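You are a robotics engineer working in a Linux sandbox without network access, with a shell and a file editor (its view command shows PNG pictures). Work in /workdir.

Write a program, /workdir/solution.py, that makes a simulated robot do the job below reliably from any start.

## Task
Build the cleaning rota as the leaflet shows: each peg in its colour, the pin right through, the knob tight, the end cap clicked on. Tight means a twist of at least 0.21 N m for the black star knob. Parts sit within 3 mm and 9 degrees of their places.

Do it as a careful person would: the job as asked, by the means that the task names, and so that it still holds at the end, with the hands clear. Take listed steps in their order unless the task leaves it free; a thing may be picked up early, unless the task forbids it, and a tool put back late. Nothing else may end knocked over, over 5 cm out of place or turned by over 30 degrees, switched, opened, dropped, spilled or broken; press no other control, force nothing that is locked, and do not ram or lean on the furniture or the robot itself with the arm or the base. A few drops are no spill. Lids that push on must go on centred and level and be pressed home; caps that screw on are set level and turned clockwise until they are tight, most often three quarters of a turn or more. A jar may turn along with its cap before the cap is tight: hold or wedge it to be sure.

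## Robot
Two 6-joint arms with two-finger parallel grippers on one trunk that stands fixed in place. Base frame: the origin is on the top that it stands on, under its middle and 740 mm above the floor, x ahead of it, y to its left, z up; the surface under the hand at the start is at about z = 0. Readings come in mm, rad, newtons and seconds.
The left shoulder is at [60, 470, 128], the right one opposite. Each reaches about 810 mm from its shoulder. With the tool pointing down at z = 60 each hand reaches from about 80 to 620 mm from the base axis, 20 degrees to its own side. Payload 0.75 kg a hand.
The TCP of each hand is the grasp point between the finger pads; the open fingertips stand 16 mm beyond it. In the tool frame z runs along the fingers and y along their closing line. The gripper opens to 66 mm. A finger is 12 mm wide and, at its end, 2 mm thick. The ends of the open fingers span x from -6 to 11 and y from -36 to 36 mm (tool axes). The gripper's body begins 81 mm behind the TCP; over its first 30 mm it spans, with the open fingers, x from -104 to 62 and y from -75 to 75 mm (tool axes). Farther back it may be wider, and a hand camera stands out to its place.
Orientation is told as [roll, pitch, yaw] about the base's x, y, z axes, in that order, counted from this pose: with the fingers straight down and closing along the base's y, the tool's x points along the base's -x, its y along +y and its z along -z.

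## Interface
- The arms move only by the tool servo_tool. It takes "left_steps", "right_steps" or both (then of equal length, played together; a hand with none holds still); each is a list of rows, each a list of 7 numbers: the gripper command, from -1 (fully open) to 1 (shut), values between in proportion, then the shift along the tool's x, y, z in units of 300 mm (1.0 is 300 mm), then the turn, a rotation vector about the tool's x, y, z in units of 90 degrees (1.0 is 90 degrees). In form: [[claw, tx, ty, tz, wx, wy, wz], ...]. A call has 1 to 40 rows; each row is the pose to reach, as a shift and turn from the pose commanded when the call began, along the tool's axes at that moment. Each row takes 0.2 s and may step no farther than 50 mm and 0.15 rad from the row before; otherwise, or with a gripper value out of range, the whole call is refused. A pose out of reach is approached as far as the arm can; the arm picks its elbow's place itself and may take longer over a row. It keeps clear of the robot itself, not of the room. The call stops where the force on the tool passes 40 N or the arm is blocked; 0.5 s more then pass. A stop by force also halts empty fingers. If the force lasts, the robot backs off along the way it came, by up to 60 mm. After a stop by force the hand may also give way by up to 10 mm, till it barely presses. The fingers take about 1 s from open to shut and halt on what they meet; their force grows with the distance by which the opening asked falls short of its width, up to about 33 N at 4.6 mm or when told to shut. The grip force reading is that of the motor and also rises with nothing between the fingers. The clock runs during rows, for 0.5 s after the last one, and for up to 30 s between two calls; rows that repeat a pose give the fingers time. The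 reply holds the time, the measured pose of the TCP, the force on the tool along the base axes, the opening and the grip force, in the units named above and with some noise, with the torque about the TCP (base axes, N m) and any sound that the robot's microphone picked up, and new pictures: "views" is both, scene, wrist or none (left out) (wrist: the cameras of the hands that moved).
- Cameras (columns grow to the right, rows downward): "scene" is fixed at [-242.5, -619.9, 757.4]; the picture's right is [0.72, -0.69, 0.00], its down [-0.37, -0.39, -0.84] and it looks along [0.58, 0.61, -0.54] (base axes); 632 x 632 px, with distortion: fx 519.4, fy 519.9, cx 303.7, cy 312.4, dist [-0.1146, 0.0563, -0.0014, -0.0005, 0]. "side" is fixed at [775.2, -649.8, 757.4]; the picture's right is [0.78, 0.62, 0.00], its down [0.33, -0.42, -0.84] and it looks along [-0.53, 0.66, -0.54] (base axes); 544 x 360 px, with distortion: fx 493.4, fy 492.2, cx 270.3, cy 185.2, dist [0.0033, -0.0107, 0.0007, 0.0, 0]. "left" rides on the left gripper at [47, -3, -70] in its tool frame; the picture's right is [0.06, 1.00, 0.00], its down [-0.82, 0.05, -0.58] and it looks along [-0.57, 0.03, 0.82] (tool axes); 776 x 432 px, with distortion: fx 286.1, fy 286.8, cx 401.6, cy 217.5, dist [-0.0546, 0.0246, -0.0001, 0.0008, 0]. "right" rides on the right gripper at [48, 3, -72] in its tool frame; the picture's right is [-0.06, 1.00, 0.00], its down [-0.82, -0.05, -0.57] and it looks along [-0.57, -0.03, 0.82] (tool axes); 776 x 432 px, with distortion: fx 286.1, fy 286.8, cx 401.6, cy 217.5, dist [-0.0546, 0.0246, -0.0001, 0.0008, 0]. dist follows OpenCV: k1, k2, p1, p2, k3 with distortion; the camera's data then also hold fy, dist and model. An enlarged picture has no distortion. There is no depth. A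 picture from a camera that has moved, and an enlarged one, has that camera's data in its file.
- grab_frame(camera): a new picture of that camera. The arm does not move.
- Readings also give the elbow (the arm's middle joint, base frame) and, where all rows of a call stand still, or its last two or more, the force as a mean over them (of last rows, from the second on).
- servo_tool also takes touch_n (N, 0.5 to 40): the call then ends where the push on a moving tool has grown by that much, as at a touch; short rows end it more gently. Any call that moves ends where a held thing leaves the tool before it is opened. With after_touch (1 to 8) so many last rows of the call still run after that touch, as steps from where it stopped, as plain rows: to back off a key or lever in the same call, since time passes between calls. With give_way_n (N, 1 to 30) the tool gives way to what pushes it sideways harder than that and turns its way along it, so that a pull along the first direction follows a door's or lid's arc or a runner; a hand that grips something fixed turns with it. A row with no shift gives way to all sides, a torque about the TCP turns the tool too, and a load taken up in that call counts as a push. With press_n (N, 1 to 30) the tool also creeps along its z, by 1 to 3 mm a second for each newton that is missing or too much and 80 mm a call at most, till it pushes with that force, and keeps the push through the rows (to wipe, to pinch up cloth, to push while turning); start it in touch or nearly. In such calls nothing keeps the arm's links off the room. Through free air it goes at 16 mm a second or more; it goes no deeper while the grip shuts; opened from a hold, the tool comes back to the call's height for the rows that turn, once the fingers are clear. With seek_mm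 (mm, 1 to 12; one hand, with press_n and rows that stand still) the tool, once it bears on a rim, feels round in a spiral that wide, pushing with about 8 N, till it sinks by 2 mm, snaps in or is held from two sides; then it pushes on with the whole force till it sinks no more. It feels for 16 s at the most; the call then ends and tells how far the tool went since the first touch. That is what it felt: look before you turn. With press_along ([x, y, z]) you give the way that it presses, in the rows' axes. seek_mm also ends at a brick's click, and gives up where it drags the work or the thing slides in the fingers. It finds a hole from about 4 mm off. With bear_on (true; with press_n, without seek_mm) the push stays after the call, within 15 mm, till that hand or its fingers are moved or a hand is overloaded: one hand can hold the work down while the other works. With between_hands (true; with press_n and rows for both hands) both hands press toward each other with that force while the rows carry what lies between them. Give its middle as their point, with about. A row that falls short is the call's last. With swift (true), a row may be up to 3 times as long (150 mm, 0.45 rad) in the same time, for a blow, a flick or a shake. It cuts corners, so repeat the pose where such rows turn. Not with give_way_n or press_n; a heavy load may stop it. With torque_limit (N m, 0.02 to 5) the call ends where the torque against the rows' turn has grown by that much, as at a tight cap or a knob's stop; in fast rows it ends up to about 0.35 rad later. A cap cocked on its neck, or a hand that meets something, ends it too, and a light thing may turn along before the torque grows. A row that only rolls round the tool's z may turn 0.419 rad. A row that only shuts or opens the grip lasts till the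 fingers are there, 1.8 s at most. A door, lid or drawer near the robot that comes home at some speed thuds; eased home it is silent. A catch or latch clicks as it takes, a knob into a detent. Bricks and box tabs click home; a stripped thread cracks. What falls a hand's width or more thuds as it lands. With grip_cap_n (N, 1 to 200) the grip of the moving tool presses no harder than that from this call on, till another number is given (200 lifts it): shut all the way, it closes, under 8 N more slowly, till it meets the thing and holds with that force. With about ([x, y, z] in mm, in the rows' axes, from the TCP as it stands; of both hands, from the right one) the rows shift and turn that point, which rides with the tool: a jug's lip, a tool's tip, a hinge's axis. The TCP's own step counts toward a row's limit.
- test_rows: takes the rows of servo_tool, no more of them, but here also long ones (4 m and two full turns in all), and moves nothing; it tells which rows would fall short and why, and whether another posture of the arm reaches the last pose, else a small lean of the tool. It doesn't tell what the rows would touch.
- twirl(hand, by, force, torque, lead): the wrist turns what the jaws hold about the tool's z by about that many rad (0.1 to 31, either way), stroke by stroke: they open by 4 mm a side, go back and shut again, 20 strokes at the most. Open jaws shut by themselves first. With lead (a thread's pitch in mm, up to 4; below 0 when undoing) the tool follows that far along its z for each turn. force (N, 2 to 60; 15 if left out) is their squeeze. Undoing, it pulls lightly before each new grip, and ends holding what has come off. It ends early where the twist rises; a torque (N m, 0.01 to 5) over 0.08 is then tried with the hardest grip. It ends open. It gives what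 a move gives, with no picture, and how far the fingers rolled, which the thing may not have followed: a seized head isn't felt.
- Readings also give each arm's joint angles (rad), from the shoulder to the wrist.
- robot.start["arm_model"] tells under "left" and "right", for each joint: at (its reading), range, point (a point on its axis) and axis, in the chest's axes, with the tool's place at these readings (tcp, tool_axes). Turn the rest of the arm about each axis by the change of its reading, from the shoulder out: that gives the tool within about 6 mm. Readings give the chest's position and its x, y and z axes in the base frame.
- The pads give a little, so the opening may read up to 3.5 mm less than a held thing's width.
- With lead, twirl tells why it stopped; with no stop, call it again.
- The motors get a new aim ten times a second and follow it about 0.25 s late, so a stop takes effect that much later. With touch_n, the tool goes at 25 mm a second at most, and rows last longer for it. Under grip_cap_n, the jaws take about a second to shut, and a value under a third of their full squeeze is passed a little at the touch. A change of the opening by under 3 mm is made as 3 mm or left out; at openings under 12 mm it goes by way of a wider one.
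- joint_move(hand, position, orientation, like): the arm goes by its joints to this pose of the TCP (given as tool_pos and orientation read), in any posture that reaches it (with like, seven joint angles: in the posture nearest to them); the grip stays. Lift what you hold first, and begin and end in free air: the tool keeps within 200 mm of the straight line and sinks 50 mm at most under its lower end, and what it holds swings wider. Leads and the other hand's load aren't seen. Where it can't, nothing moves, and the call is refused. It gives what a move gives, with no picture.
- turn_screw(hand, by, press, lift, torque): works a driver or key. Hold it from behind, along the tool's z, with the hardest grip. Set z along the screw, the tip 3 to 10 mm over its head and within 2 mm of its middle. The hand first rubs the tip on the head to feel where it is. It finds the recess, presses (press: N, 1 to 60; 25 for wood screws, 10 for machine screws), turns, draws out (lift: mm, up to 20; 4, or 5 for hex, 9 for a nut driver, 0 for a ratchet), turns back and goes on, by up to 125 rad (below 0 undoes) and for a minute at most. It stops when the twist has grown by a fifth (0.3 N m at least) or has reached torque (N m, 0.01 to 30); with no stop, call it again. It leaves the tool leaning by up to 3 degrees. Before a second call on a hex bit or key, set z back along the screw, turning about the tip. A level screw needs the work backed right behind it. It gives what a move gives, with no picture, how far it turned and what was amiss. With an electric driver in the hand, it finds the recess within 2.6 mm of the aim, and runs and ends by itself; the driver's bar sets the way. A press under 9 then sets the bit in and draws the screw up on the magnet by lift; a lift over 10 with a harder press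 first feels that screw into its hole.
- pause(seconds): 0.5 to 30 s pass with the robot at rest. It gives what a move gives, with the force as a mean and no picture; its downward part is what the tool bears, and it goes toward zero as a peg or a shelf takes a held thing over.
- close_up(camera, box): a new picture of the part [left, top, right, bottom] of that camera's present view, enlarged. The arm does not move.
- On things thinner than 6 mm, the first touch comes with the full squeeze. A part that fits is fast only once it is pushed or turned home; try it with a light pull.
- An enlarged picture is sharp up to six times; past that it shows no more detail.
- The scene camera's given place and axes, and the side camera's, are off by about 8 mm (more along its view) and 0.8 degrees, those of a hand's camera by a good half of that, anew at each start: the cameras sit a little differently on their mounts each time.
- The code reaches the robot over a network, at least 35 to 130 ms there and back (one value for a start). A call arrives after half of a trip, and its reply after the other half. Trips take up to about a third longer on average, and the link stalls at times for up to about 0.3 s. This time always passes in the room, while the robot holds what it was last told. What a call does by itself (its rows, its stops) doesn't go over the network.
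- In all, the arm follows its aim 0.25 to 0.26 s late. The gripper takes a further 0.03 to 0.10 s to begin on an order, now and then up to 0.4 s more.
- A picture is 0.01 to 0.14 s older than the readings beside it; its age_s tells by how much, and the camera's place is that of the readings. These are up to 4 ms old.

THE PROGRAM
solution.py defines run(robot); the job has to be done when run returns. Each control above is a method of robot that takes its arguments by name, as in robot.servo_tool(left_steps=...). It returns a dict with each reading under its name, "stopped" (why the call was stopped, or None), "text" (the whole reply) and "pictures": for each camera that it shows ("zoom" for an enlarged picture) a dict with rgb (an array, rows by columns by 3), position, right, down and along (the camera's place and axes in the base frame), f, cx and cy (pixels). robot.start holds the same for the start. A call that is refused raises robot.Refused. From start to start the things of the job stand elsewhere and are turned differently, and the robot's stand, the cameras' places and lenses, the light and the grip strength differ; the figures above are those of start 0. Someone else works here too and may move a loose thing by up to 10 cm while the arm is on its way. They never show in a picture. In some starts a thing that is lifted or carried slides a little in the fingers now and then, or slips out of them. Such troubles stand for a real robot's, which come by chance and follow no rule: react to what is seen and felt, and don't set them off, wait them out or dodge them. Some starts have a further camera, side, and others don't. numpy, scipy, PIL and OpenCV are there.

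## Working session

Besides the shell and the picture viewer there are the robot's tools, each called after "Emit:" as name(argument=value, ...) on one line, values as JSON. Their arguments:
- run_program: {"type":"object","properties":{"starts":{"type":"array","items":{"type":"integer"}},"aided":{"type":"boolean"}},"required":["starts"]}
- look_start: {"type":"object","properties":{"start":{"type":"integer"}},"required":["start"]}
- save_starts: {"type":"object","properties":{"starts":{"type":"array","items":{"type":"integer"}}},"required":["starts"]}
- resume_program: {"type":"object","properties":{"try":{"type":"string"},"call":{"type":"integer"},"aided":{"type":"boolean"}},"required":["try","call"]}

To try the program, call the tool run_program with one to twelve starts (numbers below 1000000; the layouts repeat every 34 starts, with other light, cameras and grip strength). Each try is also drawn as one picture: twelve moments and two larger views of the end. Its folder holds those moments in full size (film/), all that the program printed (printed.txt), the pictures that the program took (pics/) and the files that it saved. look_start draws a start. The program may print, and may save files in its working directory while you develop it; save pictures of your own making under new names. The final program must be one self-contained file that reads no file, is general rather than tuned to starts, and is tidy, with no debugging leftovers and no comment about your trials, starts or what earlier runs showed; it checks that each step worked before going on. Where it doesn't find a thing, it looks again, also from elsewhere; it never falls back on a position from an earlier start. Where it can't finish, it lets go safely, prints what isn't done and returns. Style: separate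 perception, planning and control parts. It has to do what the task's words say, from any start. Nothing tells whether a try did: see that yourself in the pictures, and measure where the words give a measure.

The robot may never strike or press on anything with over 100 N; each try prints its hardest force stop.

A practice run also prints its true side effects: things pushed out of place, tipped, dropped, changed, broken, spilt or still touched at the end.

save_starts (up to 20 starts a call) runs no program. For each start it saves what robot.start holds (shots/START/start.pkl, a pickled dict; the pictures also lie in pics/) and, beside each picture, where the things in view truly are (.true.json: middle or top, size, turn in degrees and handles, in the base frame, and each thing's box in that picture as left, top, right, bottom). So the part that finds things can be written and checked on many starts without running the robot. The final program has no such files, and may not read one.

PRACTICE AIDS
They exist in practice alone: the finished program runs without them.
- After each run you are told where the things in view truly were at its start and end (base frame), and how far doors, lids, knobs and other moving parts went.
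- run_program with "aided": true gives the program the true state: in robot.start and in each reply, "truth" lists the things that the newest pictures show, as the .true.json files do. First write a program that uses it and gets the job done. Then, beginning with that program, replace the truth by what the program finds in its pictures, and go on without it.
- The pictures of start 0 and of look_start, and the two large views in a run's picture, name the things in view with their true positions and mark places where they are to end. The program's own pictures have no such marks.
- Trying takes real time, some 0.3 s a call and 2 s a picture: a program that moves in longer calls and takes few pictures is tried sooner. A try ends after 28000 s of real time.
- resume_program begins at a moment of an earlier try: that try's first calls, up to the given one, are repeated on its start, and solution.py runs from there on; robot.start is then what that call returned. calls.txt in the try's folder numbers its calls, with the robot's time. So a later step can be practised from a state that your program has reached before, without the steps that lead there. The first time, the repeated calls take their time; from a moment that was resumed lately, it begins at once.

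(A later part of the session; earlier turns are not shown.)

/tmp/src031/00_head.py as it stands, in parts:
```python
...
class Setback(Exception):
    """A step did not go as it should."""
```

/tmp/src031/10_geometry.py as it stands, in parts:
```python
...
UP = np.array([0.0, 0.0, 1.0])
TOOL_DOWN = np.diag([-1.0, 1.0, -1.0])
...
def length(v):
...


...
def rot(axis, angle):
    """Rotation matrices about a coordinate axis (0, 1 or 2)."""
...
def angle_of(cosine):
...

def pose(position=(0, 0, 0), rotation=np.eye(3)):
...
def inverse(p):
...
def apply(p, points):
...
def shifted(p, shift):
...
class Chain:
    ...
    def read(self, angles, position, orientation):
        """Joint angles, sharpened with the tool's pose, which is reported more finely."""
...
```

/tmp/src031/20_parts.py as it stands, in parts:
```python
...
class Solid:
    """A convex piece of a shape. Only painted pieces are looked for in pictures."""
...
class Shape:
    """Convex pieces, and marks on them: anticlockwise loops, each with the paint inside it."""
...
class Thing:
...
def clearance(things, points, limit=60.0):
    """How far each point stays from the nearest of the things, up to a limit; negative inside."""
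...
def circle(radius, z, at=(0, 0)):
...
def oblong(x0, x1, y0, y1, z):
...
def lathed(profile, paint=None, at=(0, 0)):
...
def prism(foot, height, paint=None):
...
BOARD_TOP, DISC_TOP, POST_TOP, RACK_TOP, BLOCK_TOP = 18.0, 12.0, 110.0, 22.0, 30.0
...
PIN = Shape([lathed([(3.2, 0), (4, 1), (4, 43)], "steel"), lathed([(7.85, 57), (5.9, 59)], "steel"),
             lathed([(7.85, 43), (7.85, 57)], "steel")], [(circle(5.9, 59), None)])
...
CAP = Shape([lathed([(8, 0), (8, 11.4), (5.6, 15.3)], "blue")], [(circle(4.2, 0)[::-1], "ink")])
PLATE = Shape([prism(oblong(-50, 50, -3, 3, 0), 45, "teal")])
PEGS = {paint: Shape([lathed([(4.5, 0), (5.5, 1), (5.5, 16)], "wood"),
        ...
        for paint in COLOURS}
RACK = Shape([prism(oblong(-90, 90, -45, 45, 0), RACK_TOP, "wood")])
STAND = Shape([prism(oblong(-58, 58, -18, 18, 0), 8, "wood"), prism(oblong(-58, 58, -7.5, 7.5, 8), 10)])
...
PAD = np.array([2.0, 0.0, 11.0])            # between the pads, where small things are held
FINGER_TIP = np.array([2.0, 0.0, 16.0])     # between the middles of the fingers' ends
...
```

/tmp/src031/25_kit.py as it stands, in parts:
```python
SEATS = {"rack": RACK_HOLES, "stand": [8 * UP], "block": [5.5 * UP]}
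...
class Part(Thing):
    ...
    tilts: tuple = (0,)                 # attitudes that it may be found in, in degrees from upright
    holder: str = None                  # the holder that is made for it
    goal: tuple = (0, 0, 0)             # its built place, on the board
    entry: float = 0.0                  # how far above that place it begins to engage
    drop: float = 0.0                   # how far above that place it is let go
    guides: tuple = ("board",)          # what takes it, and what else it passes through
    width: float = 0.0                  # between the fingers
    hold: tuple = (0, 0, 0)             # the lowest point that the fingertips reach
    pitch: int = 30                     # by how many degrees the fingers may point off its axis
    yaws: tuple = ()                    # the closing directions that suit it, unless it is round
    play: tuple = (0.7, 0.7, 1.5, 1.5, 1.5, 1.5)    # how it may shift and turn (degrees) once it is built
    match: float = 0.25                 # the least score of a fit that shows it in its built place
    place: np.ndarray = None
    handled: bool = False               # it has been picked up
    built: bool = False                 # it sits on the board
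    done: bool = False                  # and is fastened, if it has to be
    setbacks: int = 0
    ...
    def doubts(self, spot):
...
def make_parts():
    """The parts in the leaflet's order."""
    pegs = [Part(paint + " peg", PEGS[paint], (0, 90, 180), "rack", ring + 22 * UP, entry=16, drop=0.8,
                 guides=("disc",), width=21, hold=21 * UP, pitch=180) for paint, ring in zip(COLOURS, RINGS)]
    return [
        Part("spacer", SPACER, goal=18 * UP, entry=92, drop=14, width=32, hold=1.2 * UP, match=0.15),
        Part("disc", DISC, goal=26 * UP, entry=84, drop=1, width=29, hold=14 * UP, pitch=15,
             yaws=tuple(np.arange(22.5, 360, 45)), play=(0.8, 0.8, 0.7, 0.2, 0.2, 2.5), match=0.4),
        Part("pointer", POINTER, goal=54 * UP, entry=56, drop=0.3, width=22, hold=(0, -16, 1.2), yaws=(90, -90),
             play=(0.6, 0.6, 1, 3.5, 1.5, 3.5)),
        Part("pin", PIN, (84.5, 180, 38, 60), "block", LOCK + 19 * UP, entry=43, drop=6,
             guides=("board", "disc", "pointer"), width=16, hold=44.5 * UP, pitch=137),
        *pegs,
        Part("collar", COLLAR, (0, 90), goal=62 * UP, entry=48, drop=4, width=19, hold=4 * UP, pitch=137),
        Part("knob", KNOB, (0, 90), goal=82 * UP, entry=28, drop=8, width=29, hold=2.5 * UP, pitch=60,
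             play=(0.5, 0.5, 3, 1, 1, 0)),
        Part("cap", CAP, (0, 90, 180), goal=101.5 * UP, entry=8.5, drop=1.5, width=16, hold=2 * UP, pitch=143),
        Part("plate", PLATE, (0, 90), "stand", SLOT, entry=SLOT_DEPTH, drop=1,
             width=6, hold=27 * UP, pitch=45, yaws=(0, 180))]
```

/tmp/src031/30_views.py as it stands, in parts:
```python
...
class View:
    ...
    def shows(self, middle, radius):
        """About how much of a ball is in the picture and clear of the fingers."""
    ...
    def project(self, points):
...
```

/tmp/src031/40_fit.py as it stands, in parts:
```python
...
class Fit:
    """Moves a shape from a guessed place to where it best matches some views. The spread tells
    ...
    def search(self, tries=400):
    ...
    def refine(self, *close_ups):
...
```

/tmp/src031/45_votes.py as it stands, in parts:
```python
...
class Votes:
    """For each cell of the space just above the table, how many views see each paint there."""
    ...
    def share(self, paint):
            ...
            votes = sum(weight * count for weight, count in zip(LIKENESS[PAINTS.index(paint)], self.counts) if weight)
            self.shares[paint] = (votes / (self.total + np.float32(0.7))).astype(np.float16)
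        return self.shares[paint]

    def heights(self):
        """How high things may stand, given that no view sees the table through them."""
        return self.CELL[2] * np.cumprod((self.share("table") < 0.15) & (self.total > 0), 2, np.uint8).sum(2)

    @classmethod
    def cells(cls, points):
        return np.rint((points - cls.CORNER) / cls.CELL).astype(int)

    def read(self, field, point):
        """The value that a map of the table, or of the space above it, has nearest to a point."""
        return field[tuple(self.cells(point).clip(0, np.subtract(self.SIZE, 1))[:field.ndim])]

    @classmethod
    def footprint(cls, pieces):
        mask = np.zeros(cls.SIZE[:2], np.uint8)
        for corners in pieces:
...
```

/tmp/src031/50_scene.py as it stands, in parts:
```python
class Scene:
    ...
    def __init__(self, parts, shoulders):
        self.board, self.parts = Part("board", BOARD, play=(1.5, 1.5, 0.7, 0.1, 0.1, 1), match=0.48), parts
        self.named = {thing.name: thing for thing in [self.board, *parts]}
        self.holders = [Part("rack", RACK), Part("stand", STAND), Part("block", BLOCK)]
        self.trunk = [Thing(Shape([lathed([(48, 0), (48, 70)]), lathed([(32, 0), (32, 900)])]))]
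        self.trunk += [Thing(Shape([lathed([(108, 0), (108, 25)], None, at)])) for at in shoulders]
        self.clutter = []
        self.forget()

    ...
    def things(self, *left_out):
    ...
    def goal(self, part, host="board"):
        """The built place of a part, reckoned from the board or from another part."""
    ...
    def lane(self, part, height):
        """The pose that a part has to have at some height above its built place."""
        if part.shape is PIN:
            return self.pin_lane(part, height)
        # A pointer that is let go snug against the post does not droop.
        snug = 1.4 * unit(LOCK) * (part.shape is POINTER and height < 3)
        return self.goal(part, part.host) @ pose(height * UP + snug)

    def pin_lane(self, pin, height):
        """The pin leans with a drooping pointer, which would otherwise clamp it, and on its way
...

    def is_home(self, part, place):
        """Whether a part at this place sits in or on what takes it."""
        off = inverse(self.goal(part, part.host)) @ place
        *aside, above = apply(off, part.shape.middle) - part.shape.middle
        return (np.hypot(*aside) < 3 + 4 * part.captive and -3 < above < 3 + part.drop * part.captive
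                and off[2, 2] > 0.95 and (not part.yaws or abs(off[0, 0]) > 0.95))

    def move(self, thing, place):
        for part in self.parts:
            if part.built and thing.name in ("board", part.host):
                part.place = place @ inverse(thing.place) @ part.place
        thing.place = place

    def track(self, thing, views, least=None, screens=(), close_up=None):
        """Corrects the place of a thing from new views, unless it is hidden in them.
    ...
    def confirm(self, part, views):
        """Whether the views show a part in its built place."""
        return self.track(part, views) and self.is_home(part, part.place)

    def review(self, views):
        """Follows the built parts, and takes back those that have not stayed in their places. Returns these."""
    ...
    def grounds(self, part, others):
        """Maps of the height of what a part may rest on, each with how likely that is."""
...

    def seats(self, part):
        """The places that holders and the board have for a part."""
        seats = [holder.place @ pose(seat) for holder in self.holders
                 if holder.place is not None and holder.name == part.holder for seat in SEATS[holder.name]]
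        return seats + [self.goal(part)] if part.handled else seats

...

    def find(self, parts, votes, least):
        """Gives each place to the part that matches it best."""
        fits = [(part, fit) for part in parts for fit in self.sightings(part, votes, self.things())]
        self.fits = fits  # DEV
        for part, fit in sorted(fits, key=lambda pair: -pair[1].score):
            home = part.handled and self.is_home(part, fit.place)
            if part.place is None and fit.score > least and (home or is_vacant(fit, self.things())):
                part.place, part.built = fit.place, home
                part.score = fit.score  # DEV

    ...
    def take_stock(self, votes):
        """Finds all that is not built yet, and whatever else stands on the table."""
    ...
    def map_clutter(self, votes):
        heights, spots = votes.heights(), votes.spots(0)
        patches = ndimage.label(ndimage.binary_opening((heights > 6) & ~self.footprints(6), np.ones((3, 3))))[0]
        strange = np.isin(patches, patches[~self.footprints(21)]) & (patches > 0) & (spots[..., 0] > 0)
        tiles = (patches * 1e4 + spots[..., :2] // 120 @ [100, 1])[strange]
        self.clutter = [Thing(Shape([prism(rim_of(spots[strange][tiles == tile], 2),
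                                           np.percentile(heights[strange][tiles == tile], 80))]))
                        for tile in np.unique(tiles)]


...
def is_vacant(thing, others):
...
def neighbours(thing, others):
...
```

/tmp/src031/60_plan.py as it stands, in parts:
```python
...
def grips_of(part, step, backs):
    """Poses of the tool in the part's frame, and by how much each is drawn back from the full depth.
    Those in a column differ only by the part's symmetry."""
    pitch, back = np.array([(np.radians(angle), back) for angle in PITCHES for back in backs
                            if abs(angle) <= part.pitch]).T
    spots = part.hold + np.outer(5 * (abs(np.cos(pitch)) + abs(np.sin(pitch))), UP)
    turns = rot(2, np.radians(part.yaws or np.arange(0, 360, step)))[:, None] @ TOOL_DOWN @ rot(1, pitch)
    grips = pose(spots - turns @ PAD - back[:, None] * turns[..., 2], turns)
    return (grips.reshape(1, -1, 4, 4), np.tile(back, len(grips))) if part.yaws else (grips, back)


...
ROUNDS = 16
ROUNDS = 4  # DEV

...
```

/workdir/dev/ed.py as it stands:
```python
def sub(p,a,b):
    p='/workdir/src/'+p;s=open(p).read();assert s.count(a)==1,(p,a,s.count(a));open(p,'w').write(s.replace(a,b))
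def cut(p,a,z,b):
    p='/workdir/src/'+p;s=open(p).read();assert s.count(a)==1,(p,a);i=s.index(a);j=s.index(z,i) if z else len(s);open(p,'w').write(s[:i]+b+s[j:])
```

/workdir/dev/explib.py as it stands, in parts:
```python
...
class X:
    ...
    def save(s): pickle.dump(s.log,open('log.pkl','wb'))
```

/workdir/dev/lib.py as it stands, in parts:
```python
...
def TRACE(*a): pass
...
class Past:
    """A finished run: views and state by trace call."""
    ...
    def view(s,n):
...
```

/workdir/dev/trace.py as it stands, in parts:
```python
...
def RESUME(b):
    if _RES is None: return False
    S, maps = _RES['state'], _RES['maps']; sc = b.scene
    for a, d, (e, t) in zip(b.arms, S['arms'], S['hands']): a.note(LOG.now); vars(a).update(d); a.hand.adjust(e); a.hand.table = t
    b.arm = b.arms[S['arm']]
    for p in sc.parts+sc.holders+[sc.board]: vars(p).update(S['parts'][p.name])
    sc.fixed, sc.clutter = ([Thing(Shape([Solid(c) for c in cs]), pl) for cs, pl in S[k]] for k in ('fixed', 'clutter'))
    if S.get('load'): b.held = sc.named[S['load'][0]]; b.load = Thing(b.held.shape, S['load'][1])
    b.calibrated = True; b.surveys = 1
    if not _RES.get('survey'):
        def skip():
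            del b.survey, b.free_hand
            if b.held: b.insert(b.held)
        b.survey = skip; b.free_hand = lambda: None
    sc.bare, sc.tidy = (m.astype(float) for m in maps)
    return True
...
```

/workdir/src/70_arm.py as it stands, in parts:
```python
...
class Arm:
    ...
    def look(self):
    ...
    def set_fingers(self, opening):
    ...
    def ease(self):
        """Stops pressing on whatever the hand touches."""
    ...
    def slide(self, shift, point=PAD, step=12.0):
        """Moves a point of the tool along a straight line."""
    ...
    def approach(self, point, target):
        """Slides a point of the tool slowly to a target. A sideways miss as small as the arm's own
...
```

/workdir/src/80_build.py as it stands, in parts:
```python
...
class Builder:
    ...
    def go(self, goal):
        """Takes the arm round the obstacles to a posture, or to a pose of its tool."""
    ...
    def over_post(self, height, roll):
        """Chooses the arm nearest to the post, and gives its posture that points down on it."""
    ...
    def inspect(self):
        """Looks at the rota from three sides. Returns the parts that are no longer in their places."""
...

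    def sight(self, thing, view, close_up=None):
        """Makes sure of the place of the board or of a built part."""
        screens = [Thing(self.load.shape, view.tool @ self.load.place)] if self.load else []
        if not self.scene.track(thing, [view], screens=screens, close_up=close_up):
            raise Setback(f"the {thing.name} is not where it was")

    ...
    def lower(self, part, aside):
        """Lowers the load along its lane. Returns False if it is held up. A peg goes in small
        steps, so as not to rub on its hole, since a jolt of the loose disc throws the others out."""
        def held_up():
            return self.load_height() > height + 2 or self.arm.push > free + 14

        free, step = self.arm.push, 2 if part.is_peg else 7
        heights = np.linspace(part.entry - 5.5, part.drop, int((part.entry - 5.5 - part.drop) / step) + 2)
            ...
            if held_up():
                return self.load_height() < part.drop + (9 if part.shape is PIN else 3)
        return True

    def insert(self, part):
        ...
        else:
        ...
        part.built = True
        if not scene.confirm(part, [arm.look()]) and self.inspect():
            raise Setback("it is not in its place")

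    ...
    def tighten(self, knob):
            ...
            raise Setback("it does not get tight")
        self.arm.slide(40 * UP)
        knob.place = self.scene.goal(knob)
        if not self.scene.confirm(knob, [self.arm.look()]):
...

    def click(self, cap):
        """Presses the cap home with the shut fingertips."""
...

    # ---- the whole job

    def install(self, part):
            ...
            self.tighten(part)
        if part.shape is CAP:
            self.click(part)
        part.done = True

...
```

```bash
cd /workdir && for s in 1 2 4 17 27; do grep -h "track knob\|twist\|UNCONF" runs/031_start$s/trace.txt | tail -n 6 | cut -c1-150; done; grep -h "track cap\|track pin\|track collar\|track spacer.*v0.[1-9]" runs/031_start{1,4,17}/trace.txt | cut -c1-90 | head -40
```

```text
591   twist 5.5 False 5.4 0.07 26.8 [0.8 0.2 1.2] [0.1 -0.9 1.5] knob 292 388 90 y164 t0 board 302 386 55 y-102 t0
601   twist 5.5 True 5.1 -0.31 26.9 [0.3 0.3 1.1] [1.0 -1.2 0.2] knob 292 388 89 y-133 t0 board 302 386 55 y-102 t0
611   twist 0.6 True 0.5 -0.23 26.9 [-0.1 -0.2 -0.1] [0.9 -0.6 1.5] knob 292 388 89 y-139 t0 board 302 386 55 y-102 t0
620   twist 0.5 True 0.5 -0.17 26.9 [-0.1 1.1 0.3] [-0.5 -0.1 1.0] knob 292 388 89 y-139 t0 board 302 386 55 y-102 t0
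625   track knob  #218 s0.60 v0.81 [0 -0.2 -0.2 -0.1 0 0]
695   track knob  #256 s0.55 v1.99 [0.2 0.3 -0.3 0.4 0.3 0]
828   twist 5.5 False 5.4 0.02 26.6 [0.2 0.1 1.5] [4.3 -7.1 5.9] knob 341 107 90 y-2 t0 board 351 109 55 y-78 t0
838   twist 5.5 True 4.9 -0.23 26.6 [0.8 0 2.8] [-3.9 5.4 0.1] knob 340 107 89 y75 t0 board 350 109 55 y-78 t0
848   twist 0.6 True 0.3 -0.06 26.9 [0.1 -0.4 1.2] [-4.1 5.8 0.1] knob 340 107 89 y70 t0 board 350 109 55 y-78 t0
857   twist 0.5 True 0.3 0.01 26.9 [0.3 0.2 1.4] [-4.5 5.1 0.6] knob 340 107 89 y70 t0 board 350 109 55 y-78 t0
862   track knob  #334 s0.53 v0.81 [0.3 0.1 -0.3 -0.1 0.2 0]
1005   track knob  #399 s0.59 v2.01 [-0.2 0 0.4 -0.2 -0.3 0]
692   twist 5.5 False 5.4 0.04 28.7 [0.2 -0.3 1.7] [6.2 -7.4 4.1] knob 328 145 90 y152 t0 board 338 145 55 y-88 t0
702   twist 5.5 True 4.8 -0.16 28.7 [-0.6 -0.2 0.5] [-1.6 2.6 -0.2] knob 328 145 89 y-127 t0 board 338 145 55 y-88 t0
712   twist 0.6 False 0.6 0.40 26.7 [0.2 -0.2 -0.9] [-2.1 1.3 0.1] knob 328 145 89 y-133 t0 board 338 145 55 y-88 t0
721   twist 0.5 True 0.6 -0.01 26.7 [-0.2 -0.7 0.5] [-2.5 2.6 -2.0] knob 328 145 89 y-134 t0 board 338 145 55 y-88 t0
726   track knob  #246 s0.55 v0.81 [0.0 0 -0.1 -0.2 0.2 0]
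802   track knob  #284 s0.60 v2.05 [0.1 -0.1 0.1 0 -0.7 0]
652   twist 5.5 False 5.4 0.08 26.9 [0.6 -0.6 1.3] [1.8 -2.2 4.2] knob 229 213 90 y-147 t0 board 231 223 55 y-13 t0
662   twist 5.5 True 5.3 -0.37 26.9 [-0.5 0.1 1.5] [-2.5 3.8 -2.3] knob 229 213 89 y-95 t0 board 231 223 55 y-13 t0
672   twist 0.6 True 0.7 0.00 26.9 [-0.3 0.9 -1.5] [0.5 0.5 2.8] knob 229 213 89 y-95 t0 board 231 223 55 y-13 t0
682   twist 0.5 True -0.1 -0.16 26.9 [-0.5 -0.2 1.7] [1.2 -0.7 1.7] knob 229 213 89 y-96 t0 board 231 223 55 y-13 t0
687   track knob  #253 s0.67 v0.81 [-0.1 0 -0.3 -0.4 0.7 0]
758   track knob  #291 s0.56 v2.09 [-0.3 0 0.5 0.2 -0.4 0]
596   twist 5.5 False 5.4 0.06 27.3 [-0.2 0.1 1.0] [3.1 -3.2 2.2] knob 187 145 90 y124 t0 board 197 146 55 y-85 t0
606   twist 5.5 True 4.7 -0.45 27.3 [0.6 -0.2 1.5] [-0.3 2.0 -2.8] knob 187 145 89 y-156 t0 board 197 146 55 y-85 t0
616   twist 0.6 True 0.0 -0.09 27.0 [0.1 -0.7 0.3] [1.6 -3.2 3.1] knob 187 145 89 y-156 t0 board 197 146 55 y-85 t0
625   twist 0.5 True 0.0 -0.17 27.0 [0.1 -0.3 0.6] [-0.1 0.9 2.9] knob 187 145 89 y-156 t0 board 197 146 55 y-85 t0
630   track knob  #231 s0.60 v0.81 [-0.1 -0.2 -0.3 -0.3 0.1 0]
700   track knob  #269 s0.62 v2.13 [0.1 -0.1 -0.1 -0.6 0.3 0]
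52   track spacer  #1 s0.71 v0.76 [0.2 -0.1 0.1 0 0 0]
85   track spacer  #11 s0.33 v0.46 [-0.3 -0.2 0.1 0.3 -0.2 0]
156   track pin  #33 s0.58 v0.87 [0.5 -1.5 0 0 0 -1.4]
186   track pin  #48 s0.69 v0.52 [-0.7 0.2 -0.4 0.1 0 0]
461   track pin  #171 s0.67 v1.75 [-0.4 0.4 -0.8 -0.3 0.8 0.2]
463   track collar  #180 s0.68 v1.00 [0.1 -0.3 0.1 0 0 0]
492   track collar  #190 s0.62 v0.59 [0.3 0 0.1 0.8 -0.6 -0.1]
627   track cap  #219 s0.91 v0.73 [0.1 -0.3 0 0 0 0]
650   track cap  #229 s0.83 v0.74 [-0.3 -0.3 0.9 0 0 0.2]
695   track pin  #246 s0.68 v1.55 [0.2 -0.3 0.9 0.6 0.1 0.3]
695   track collar  #255 s0.00 v0.00 [0.0 0 0 0 0 0]
695   track cap  #257 s0.84 v2.20 [0.1 0.3 -1.7 -0.2 -1.3 -0.2]
52   track spacer  #1 s0.70 v0.78 [-0.4 1.1 0 0 0 0]
85   track spacer  #11 s0.35 v0.46 [0.2 -0.3 0.2 0.6 0.1 -0.1]
230   track pin  #38 s0.61 v0.64 [0.7 -0.2 0 0 0 0]
260   track pin  #53 s0.56 v0.54 [0.2 -0.3 -1.2 -0.5 0.3 0]
575   track pin  #206 s0.70 v1.67 [0.3 0.7 -0.1 -0.4 5.9 -0.6]
578   track collar  #215 s0.73 v1.00 [-0.1 0.4 0 0 0 0]
607   track collar  #225 s0.89 v0.73 [-0.1 -0.3 0.3 1.8 0.9 -0.1]
728   track cap  #247 s0.91 v0.74 [-0.6 0.2 0 0 0 0]
751   track cap  #257 s0.74 v0.74 [-0.1 0.3 0.9 0.6 0.1 0]
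802   track pin  #274 s0.67 v1.49 [-0.9 -0.6 0.9 0.7 -4.6 -0.3]
802   track collar  #283 s0.00 v0.00 [0.0 0 0 0 0 0]
802   track cap  #285 s0.79 v2.22 [0.0 -0.2 -1.4 -0.3 -0.6 -0.4]
52   track spacer  #1 s0.72 v0.75 [0 0.1 0 0 0 0]
85   track spacer  #11 s0.36 v0.45 [0.0 -0.1 0.4 -0.2 -0.1 0]
156   track pin  #33 s0.49 v0.82 [1.5 0.6 0 0 0 1.5]
174   track pin  #38 s0.45 v0.82 [-2.6 0.8 -0.1 0 0 -0.1]
178   track pin  #39 s0.61 v0.88 [1.2 0.7 -0.1 0 0 0.1]
206   track pin  #54 s0.65 v0.60 [-0.2 -0.2 -0.7 0.3 -0.1 0.1]
514   track pin  #207 s0.70 v1.60 [0.1 0 -0.9 -1.0 -0.1 0.2]
518   track collar  #216 s0.65 v1.00 [-0.1 -0.3 0 0 0 0]
534   track collar  #221 s0.60 v1.00 [-0.2 -0.3 0 0 0 0]
539   track collar  #222 s0.64 v1.00 [0 1.5 0 0 0 0]
567   track collar FAR #232 s0.80 v0.48 [-1.9 -4.4 -0.1 -9.0 4.3 0]
690   track cap  #254 s0.92 v0.74 [0.1 -0.3 0 0 0 0]
713   track cap  #264 s0.91 v0.74 [0 -0.2 0.2 0.1 0.1 0.1]
758   track pin  #281 s0.70 v1.54 [0.1 0.7 1.3 1.1 0 0.9]
758   track collar  #290 s0.08 v0.12 [-0.2 0 -0.1 0 0 0]
758   track cap  #292 s0.89 v2.21 [-0.1 0.3 -1.1 -0.9 -0.9 -0.3]
```

```bash
cd /workdir/dev && cat > /tmp/e.py <<'EOF'
from ed import *
sub('20_parts.py','PLATE = Shape([prism(oblong(-50, 50, -3, 3, 0), 45, "teal")])','''PLATE = Shape([Solid(np.vstack([oblong(-50 + cut, 50 - cut, -3 + cut, 3 - cut, z)
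                                for cut, z in ((0.7, 0), (0, 0.7), (0, 44.3), (0.7, 45))]), "teal")])''')
sub('20_parts.py','RACK = Shape(','PEG_HOLE = Shape([lathed([(6.5, 4), (6.5, 16)])], [(circle(6.5, 16), None)])\nRACK = Shape(')
sub('25_kit.py','    pitch: int = 30 ','    lead: float = 0.0                   # how far from there, toward the hand\'s camera, it is taken\n    pitch: int = 30 ')
sub('25_kit.py','width=6, hold=27 * UP, pitch=45','width=6, hold=27 * UP, lead=14, pitch=45')
sub('60_plan.py','''    turns = rot(2, np.radians(part.yaws or np.arange(0, 360, step)))[:, None] @ TOOL_DOWN @ rot(1, pitch)
    grips = pose(spots - turns @ PAD - back[:, None] * turns[..., 2], turns)''','''    upright = rot(2, np.radians(part.yaws or np.arange(0, 360, step)))[:, None] @ TOOL_DOWN
    turns = upright @ rot(1, pitch)
    grips = pose(spots + part.lead * upright[..., 0] - turns @ PAD - back[:, None] * turns[..., 2], turns)''')
# scene
sub('50_scene.py','''            return self.pin_lane(part, height)
''','''            return self.pin_lane(part, height)
        if part.is_peg:
            return self.peg_lane(part, height)
''')
cut('50_scene.py','    def is_home(self','    def move(self','''    def peg_lane(self, peg, height):
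        """On its way down, a peg turns the disc back if that has crept round within the play of the pin."""
        disc = self.named["disc"]
        skew = (inverse(self.board.place) @ disc.place)[1, 0]
        back = (skew + 0.005 * np.sign(skew)) * (abs(skew) > 0.022) * np.interp(height, [2, 12], [1, 0])
        return disc.place @ pose(rot(2, -back) @ (peg.goal - disc.goal) + height * UP)

    def rise(self, part, place):
        """By how much, at most, a part at this place stands above its built place."""
        off = inverse(self.goal(part, part.host)) @ place
        return (apply(off, part.shape.corners) - part.shape.corners)[:, 2].max()

    def is_home(self, part, place):
        """Whether a part at this place sits in or on what takes it."""
        off = inverse(self.goal(part, part.host)) @ place
        *aside, above = apply(off, part.shape.middle) - part.shape.middle
        return (np.hypot(*aside) < 3 + 4 * part.captive and above > -4 and off[2, 2] > 0.95
                and self.rise(part, place) < (16 if part.captive else 4.5 if part.shape is CAP else 3)
                and (not part.yaws or abs(off[0, 0]) > 0.95))

    def is_missed(self, part, views):
        """Whether the views show the empty hole of a peg, whose ring alone looks much like the peg."""
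        if not part.is_peg:
            return False
        hole = Thing(PEG_HOLE, self.goal(part, "disc"))
        fit = Fit(PEG_HOLE, hole.place, views, [0.5, 0.5, 0, 0, 0, 0],
                  screens=neighbours(hole, self.things(part, self.named["disc"]))).refine()
        if fit.score > 0.5: TRACE("  hole", part.name, fit)  # DEV
        return fit.seen > 0.5 and fit.score > 0.56

''')
sub('50_scene.py','return self.track(part, views) and self.is_home(part, part.place)','return not self.is_missed(part, views) and self.track(part, views) and self.is_home(part, part.place)')
cut('50_scene.py','    def seats(self, part):','    def find(self','''    def seats(self, part, views):
        """The places that holders and the board have for a part."""
        seats = [holder.place @ pose(seat) for holder in self.holders
                 if holder.place is not None and holder.name == part.holder for seat in SEATS[holder.name]]
        if part.handled and self.named[part.host].place is not None and not self.is_missed(part, views):
            seats.append(self.goal(part, part.host))
        return seats

    def is_ring(self, part, place):
        """Whether a peg that seems to stand at this place is merely its ring on the disc."""
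        return (part.is_peg and self.named["disc"].place is not None and abs(place[2, 2]) > 0.9
                and length((place - self.goal(part, "disc"))[:2, 3]) < 20)

    def sightings(self, part, votes, others):
        """Fits of the part at its likeliest places."""
        top, guesses, fits = part.shape.solids[-1], [], []
        for (ground, odds), posture in itertools.product(self.grounds(part, others), part.postures):
            vacant = [(merit, place) for merit, place in votes.guesses(part.shape, posture, ground)
                      if is_vacant(Thing(part.shape, place), others) and not self.is_ring(part, place)]
            guesses += [(odds * merit * 0.85 ** rank, odds, place) for rank, (merit, place) in enumerate(vacant)]
        guesses.sort(key=lambda guess: -guess[0])
        guesses = [guess[1:] for guess in guesses[:8] if guess[0] > 0.45 * guesses[0][0]]
        guesses += [(1.25, place) for place in self.seats(part, votes.views)
                    if not part.is_peg or votes.read(votes.share(top.paint), apply(place, top.corners.mean(0))) > 0.1]
        if part.place is not None:
            guesses.append((1.0, part.place))
        for odds, place in guesses:
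            screens, turn = neighbours(Thing(part.shape, place), others), 250 / part.shape.radius
            fit = Fit(part.shape, place, votes.views, [2.5, 2.5, 0.4, 0, 0, turn], screens=screens).search(200).refine()
            if part.handled:
                askew = Fit(part.shape, fit.place, votes.views, [2, 2, 3, *[turn / 1.5] * 3], screens=screens)
                fit = askew if askew.search().refine().score > fit.score + 0.06 else fit
            middle = apply(fit.place, part.shape.middle)
            if 0.3 < place[2, 2] < 0.95 and clearance(set(others) - set(self.fixed), apply(place, top.corners)).min() > 6:
                odds /= 2       # it would lean on nothing
            fit.score *= odds * min(votes.read(self.tidy, middle) / 0.85, 1) * 0.6 ** part.doubts(middle)
            fits.append(fit)
        return fits

''')
# build
sub('80_build.py','''        if not scene.confirm(part, [arm.look()]) and self.inspect():
            raise Setback("it is not in its place")''','''        if not self.glance(part) and self.inspect():
            raise Setback("it is not in its place, or has jolted others out of theirs")''')
sub('80_build.py','''    def sight(self, thing''','''    def glance(self, part):
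        """Whether a look from where the hand is shows a part in its place, and no peg gone."""
        scene, views = self.scene, [self.arm.look()]
        if part.is_peg:
            scene.track(scene.named["disc"], views)
        return scene.confirm(part, views) and not any(scene.is_missed(peg, views) for peg in scene.parts if peg.done)

    def sight(self, thing''')
sub('80_build.py','part.drop + (9 if part.shape is PIN else 3)','part.drop + (9 if part.shape is PIN else 1.5 if part.shape is PLATE else 3)')
cut('80_build.py','''        self.arm.slide(40 * UP)
        knob.place''','    # ---- the whole job','''        self.check_down(knob)

    def press(self, part):
        """Presses a part home with the shut fingertips, till it clicks or bears a hard push."""
        posture = self.over_post(POST_TOP + 45, 0)
        arm = self.arm
        arm.asked_opening = 0
        self.go(posture)
        self.sight(self.scene.board, arm.look())
        for height in (30, 12, 6, 2):
            arm.approach(FINGER_TIP, apply(part.place, part.shape.height * UP) + height * UP)
        for _ in range(24):
            if "snap" in arm.sounds or arm.push > 33:
                break
            arm.slide(-1.5 * UP, FINGER_TIP)
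            TRACE("  press", apply(arm.tool, FINGER_TIP) - apply(self.scene.goal(part), part.shape.height * UP), np.array(arm.reply[arm.side + "_ft_force"]))  # DEV
        else:
            raise Setback("the fingertips did not meet it")
        arm.ease()
        self.check_down(part)

    def check_down(self, part):
        self.arm.slide(40 * UP)
        self.arm.set_fingers(part.width + 16)
        part.place = self.scene.goal(part)
        if not self.glance(part) or self.scene.rise(part, part.place) > 2.5:
            raise Setback("it is not right down")

''')
sub('80_build.py','''        if part.shape is CAP:
            self.click(part)''','''        if part.shape is CAP or part.shape is PIN and self.scene.rise(part, part.place) > 2.5:
            self.press(part)''')
EOF
PYTHONPATH=. python3 /tmp/e.py
cat > t82.py <<'EOF'
from lib import *
# replays the survey that ends at a trace call; compares with the truth
for a in sys.argv[1:]:
    run,n=a.split(':');P=Past(run);n=int(n)
    sv=[(int(t[0]),int(t[2])) for t in P.T if t[1]=='SURVEY' and int(t[0])<=n][-1]
    V=[P.view(k) for k in [k for k in P.pics if k<=sv[0]][-sv[1]:]];I=[P.view(k) for k in P.pics if sv[0]<k<=n]
    sc=P.scene(sv[0]);t0=time.time()
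    if I: sc.track(sc.board,I);print('astray',[p.name for p in sc.review(I)])
    votes=Votes(V);sc.take_stock(votes);T={}
    for k in range(n+1):
        for t in P.L[k][2].get('truth',[]): T[t['name']]=t
    for p in sc.parts:
        if p.done: continue
        t=[t for k,t in T.items() if all(w in k for w in p.name.split())]
        print(' ',p.name,'built'*p.built,None if p.place is None else '%.2f %s t%d'%(p.score,p.middle.round(),np.degrees(angle_of(p.place[2,2]))),'| true',t and (t[0]['centre'],t[0]['tilt']))
    print('%.0f s'%(time.time()-t0))
EOF
python3 t82.py 031_start12:562 031_start12:631; grep -h "found" ../runs/030_start{1,2,4,12}/trace.txt | cut -c1-100
```

```text
astray []
49 found spa 0.73 dis 0.84 poi 0.69 pin 0.49 red 0.77 ora 0.69 yel 0.86 gre 0.78 blu 0.75 pur 1.08 b
630 found cap 0.91 pla 0.93
716 found red 0.55 ora 0.27 yel 0.40 blu 0.47 bla 0.21 cap 0.90 pla 0.90
776 found red 0.54 yel 0.42 blu 0.47 pur 0.67 bla 0.41 cap 0.90 pla 0.93
50 found spa 0.80 dis 0.72 poi 0.67 pin 0.49 red 0.99 ora 0.83 yel 0.81 gre 0.74 blu 1.07 pur 0.80 b
625 found red 0.74 ora 0.30 gre 0.57 blu 0.47 pur 0.25 bla 0.25 whi 0.41 col 0.69 kno 0.64 cap 0.91 
694 found red 0.74 ora 0.32 gre 0.56 blu 0.53 pur 0.26 bla 0.24 whi 0.41 col 0.71 kno 0.64 cap 0.90 
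757 found red 0.76 ora 0.31 gre 0.56 blu 0.50 pur 0.27 bla 0.28 whi 0.42 col 0.70 kno 0.64 cap 0.90 
50 found spa 0.79 dis 0.80 poi 0.68 pin 0.63 red 0.81 ora 0.89 yel 1.06 gre 0.76 blu 1.07 pur 1.07 b
617 found red 0.55 gre 0.48 whi 0.40 col 0.69 kno 0.68 cap 0.88 pla 0.95
710 found red 0.47 gre 0.48 whi 0.32 col 0.72 kno 0.64 cap 0.90 pla 0.90
769 found red 0.48 gre 0.50 whi 0.37 col 0.67 kno 0.65 cap 0.88 pla 0.93
50 found spa 0.72 dis 0.68 poi 0.61 pin 0.55 red 0.99 ora 0.87 yel 0.78 gre 0.80 blu 1.05 pur 0.80 b
309 found red 0.97 ora 0.86 yel 0.78 gre 0.78 blu 1.06 pur 0.78 bla 0.51 whi 0.71 col 0.73 kno 0.72 
423 found red 0.99 ora 0.89 yel 0.75 gre 0.79 blu 1.06 pur 0.81 bla 0.57 whi 0.31 col 0.67 kno 0.74 
509 found red 0.79 ora 0.88 yel 0.78 gre 0.81 blu 1.04 pur 0.80 bla 0.57 whi 0.23 col 0.71 kno 0.74 Traceback (most recent call last):
  File "/workdir/dev/t82.py", line 15, in <module>
    print(' ',p.name,'built'*p.built,None if p.place is None else '%.2f %s t%d'%(p.score,p.middle.round(),np.degrees(angle_of(p.place[2,2]))),'| true',t and (t[0]['centre'],t[0]['tilt']))
                     ~~~~~~~^~~~~~~~
TypeError: can't multiply sequence by non-int of type 'numpy.bool'
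```

```bash
cd /workdir/dev && sed -i "s/'built'\*p.built/'built'*bool(p.built)/; s/if p.done: continue/if p.done or not p.handled: continue/" t82.py && (python3 t82.py 031_start12:562 031_start12:631 > /tmp/o1 & python3 t82.py 030_start4:617 030_start12:423 > /tmp/o2; wait; cat /tmp/o1 /tmp/o2)
```

```text
astray []
  red peg  0.66 [407. -17.  11.] t90 | true ([406.0, -19.0, 11.0], 90)
  blue peg  0.77 [133. 276.  10.] t90 | true ([133.0, 275.0, 11.0], 90)
  white peg  0.25 [406. 136.  52.] t85 | true ([400.0, 144.0, 49.0], 90)
11 s
astray ['yellow peg', 'purple peg', 'black peg']
  red peg  0.68 [406. -17.  10.] t90 | true ([406.0, -19.0, 11.0], 90)
  yellow peg  0.42 [329. 118.  48.] t90 | true ([329.0, 117.0, 49.0], 90)
  blue peg  0.74 [134. 276.   9.] t90 | true ([133.0, 275.0, 11.0], 90)
  purple peg  0.43 [320. 189.  48.] t90 | true ([320.0, 187.0, 49.0], 90)
  black peg  0.32 [ 220. -161.    8.] t4 | true ([437.0, 605.0, 9.0], 84)
  white peg  0.33 [403. 128.  48.] t90 | true ([404.0, 125.0, 47.0], 80)
15 s
astray ['red peg']
  red peg  0.60 [ 340. -329.   10.] t8 | true ([411.0, 101.0, 38.0], 180)
  green peg  0.50 [ 347. -392.   10.] t90 | true ([-205.0, 156.0, -720.0], 180)
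  white peg  0.40 [388. 141.  48.] t90 | true ([387.0, 137.0, 49.0], 91)
11 s
astray []
  white peg  0.29 [333. 202.  55.] t84 | true ([334.0, 198.0, 51.0], 26)
13 s
```

```bash
cd /workdir/dev && cat > /tmp/e.py <<'EOF'
from ed import *
sub('50_scene.py','''            seats.append(self.goal(part, part.host))
''','''            seats += [shifted(self.goal(part, part.host), height * UP) for height in ((0, 9) if part.is_peg else (0,))]
''')
cut('50_scene.py','    def is_ring(self','    def sightings','''    def is_decoy(self, part, place):
        """Whether what looks like a part at this place is known to be something else."""
        if part.handled and Votes.read(self.foreign, apply(place, part.shape.middle)):
            return True
        return (part.is_peg and self.named["disc"].place is not None and abs(place[2, 2]) > 0.9
                and length((place - self.goal(part, "disc"))[:2, 3]) < 20)

''')
sub('50_scene.py','self.is_ring(part, place)','self.is_decoy(part, place)')
sub('50_scene.py','[2, 2, 3, *[turn / 1.5] * 3]','[3, 3, 3, turn, turn, turn]')
sub('50_scene.py','''        self.clutter = []
''','''        self.clutter, self.foreign = [], np.zeros(Votes.SIZE[:2], bool)
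''')
sub('50_scene.py','''        tiles = (patches''','''        if not any(part.handled for part in self.parts):
            self.foreign = ndimage.binary_dilation(strange, iterations=2)
        tiles = (patches''')
sub('45_votes.py','''    def read(self, field, point):
        """The value that a map of the table, or of the space above it, has nearest to a point."""
        return field[tuple(self.cells(point).clip(0, np.subtract(self.SIZE, 1))[:field.ndim])]''','''    @classmethod
    def read(cls, field, point):
        """The value that a map of the table, or of the space above it, has nearest to a point."""
        return field[tuple(cls.cells(point).clip(0, np.subtract(cls.SIZE, 1))[:field.ndim])]''')
EOF
PYTHONPATH=. python3 /tmp/e.py
python3 - <<'EOF'
s=open('/workdir/dev/t82.py').read()
s=s.replace("t0=time.time()\n","t0=time.time();s0=P.scene([int(t[0]) for t in P.T if t[1]=='SPACER'][0]);sc.foreign=ndimage.binary_dilation(Votes.footprint([t.shape.corners for t in s0.clutter]),iterations=2)\n",1)
open('/workdir/dev/t82.py','w').write(s)
s=open('/workdir/dev/trace.py').read()
s=s.replace("    sc.bare, sc.tidy = (m","    sc.foreign = Votes.footprint([t.shape.corners for t in sc.clutter if t.middle[1] < -120])\n    sc.bare, sc.tidy = (m")
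open('/workdir/dev/trace.py','w').write(s)
EOF
(python3 t82.py 031_start12:562 031_start12:631 > /tmp/o1 & python3 t82.py 030_start4:617 030_start12:423 > /tmp/o2; wait; cat /tmp/o1 /tmp/o2)
cat > t83.py <<'EOF'
from lib import *
ims=[]
for run,n,c in (('031_start12',631,[437,605,9]),('031_start12',562,[400,144,49]),('030_start12',423,[334,198,51])):
    P=Past(run);V=[P.view(k) for k in [k for k in P.pics if k<=n][-27:]];c=np.array(c,float)
    V=sorted(V,key=lambda v:-v.shows(c,22)/length(v.eye-c))[:4];row=[]
    for v in V:
        p=v.project(c);k=3.5;row.append(cv2.warpAffine(v.rgb,np.array([[k,0,150-k*p[0]],[0,k,120-k*p[1]]]),(300,240),flags=cv2.INTER_CUBIC))
    ims.append(np.hstack(row))
Image.fromarray(np.vstack(ims)).save('/tmp/a.png')
EOF
python3 t83.py
```

```text
astray []
  red peg  0.66 [407. -17.  11.] t90 | true ([406.0, -19.0, 11.0], 90)
  blue peg  0.77 [133. 276.  10.] t90 | true ([133.0, 275.0, 11.0], 90)
  white peg  0.25 [145. 289.  19.] t0 | true ([400.0, 144.0, 49.0], 90)
11 s
astray ['yellow peg', 'purple peg', 'black peg']
  red peg  0.68 [406. -17.  10.] t90 | true ([406.0, -19.0, 11.0], 90)
  yellow peg  0.42 [329. 118.  48.] t90 | true ([329.0, 117.0, 49.0], 90)
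  blue peg  0.74 [134. 276.   9.] t90 | true ([133.0, 275.0, 11.0], 90)
  purple peg  0.43 [320. 189.  48.] t90 | true ([320.0, 187.0, 49.0], 90)
  black peg  None | true ([437.0, 605.0, 9.0], 84)
  white peg  0.33 [403. 128.  48.] t90 | true ([404.0, 125.0, 47.0], 80)
13 s
astray ['red peg']
  red peg  0.50 [412. 105.  37.] t180 | true ([411.0, 101.0, 38.0], 180)
  green peg  0.22 [277. 123.  47.] t89 | true ([-205.0, 156.0, -720.0], 180)
  white peg  0.40 [388. 141.  48.] t90 | true ([387.0, 137.0, 49.0], 91)
11 s
astray []
  white peg  0.37 [335. 193.  64.] t154 | true ([334.0, 198.0, 51.0], 26)
13 s
```

View /tmp/a.png

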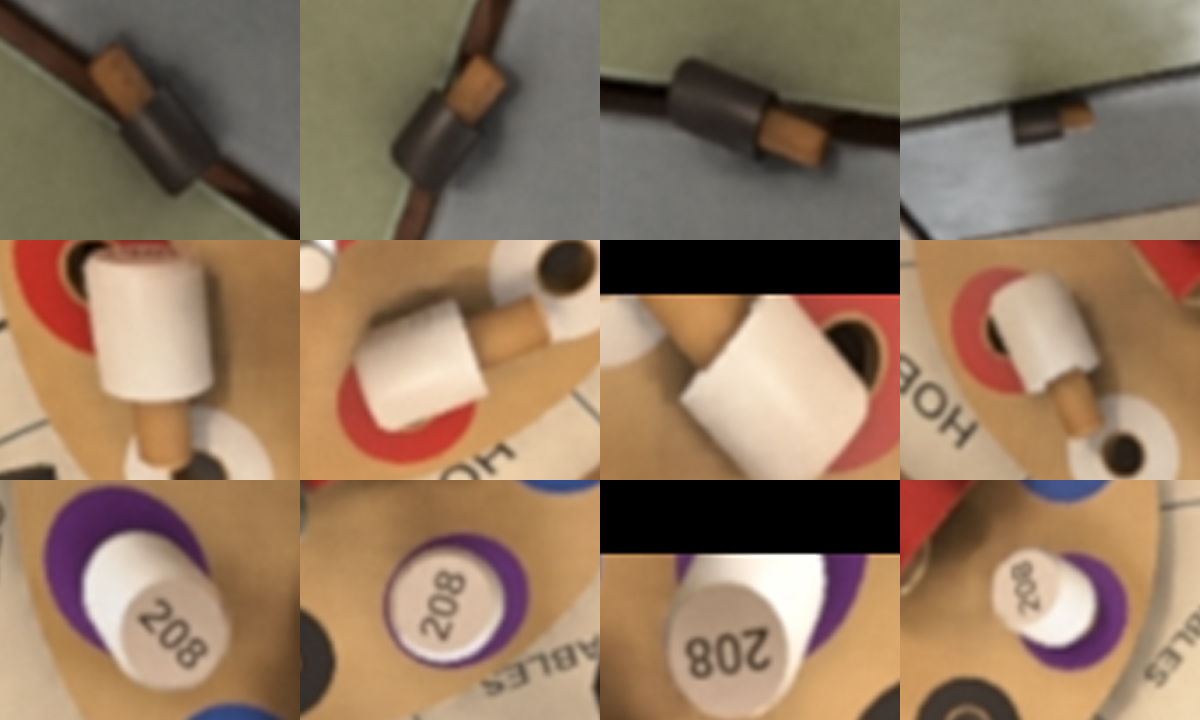

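```bash
cd /workdir && sed -i 's/^ROUNDS = 4  # DEV/ROUNDS = 5  # DEV/' src/60_plan.py && bash dev/build.sh dev/trace.py dev/xlib.py && rm -rf /tmp/src033 && cp -r src /tmp/src033; df -h /workdir | tail -1; du -sh runs
```

```text
2030 solution.py
/dev/vda        252G  6.0G   76G   8% /
4.3G	runs
```

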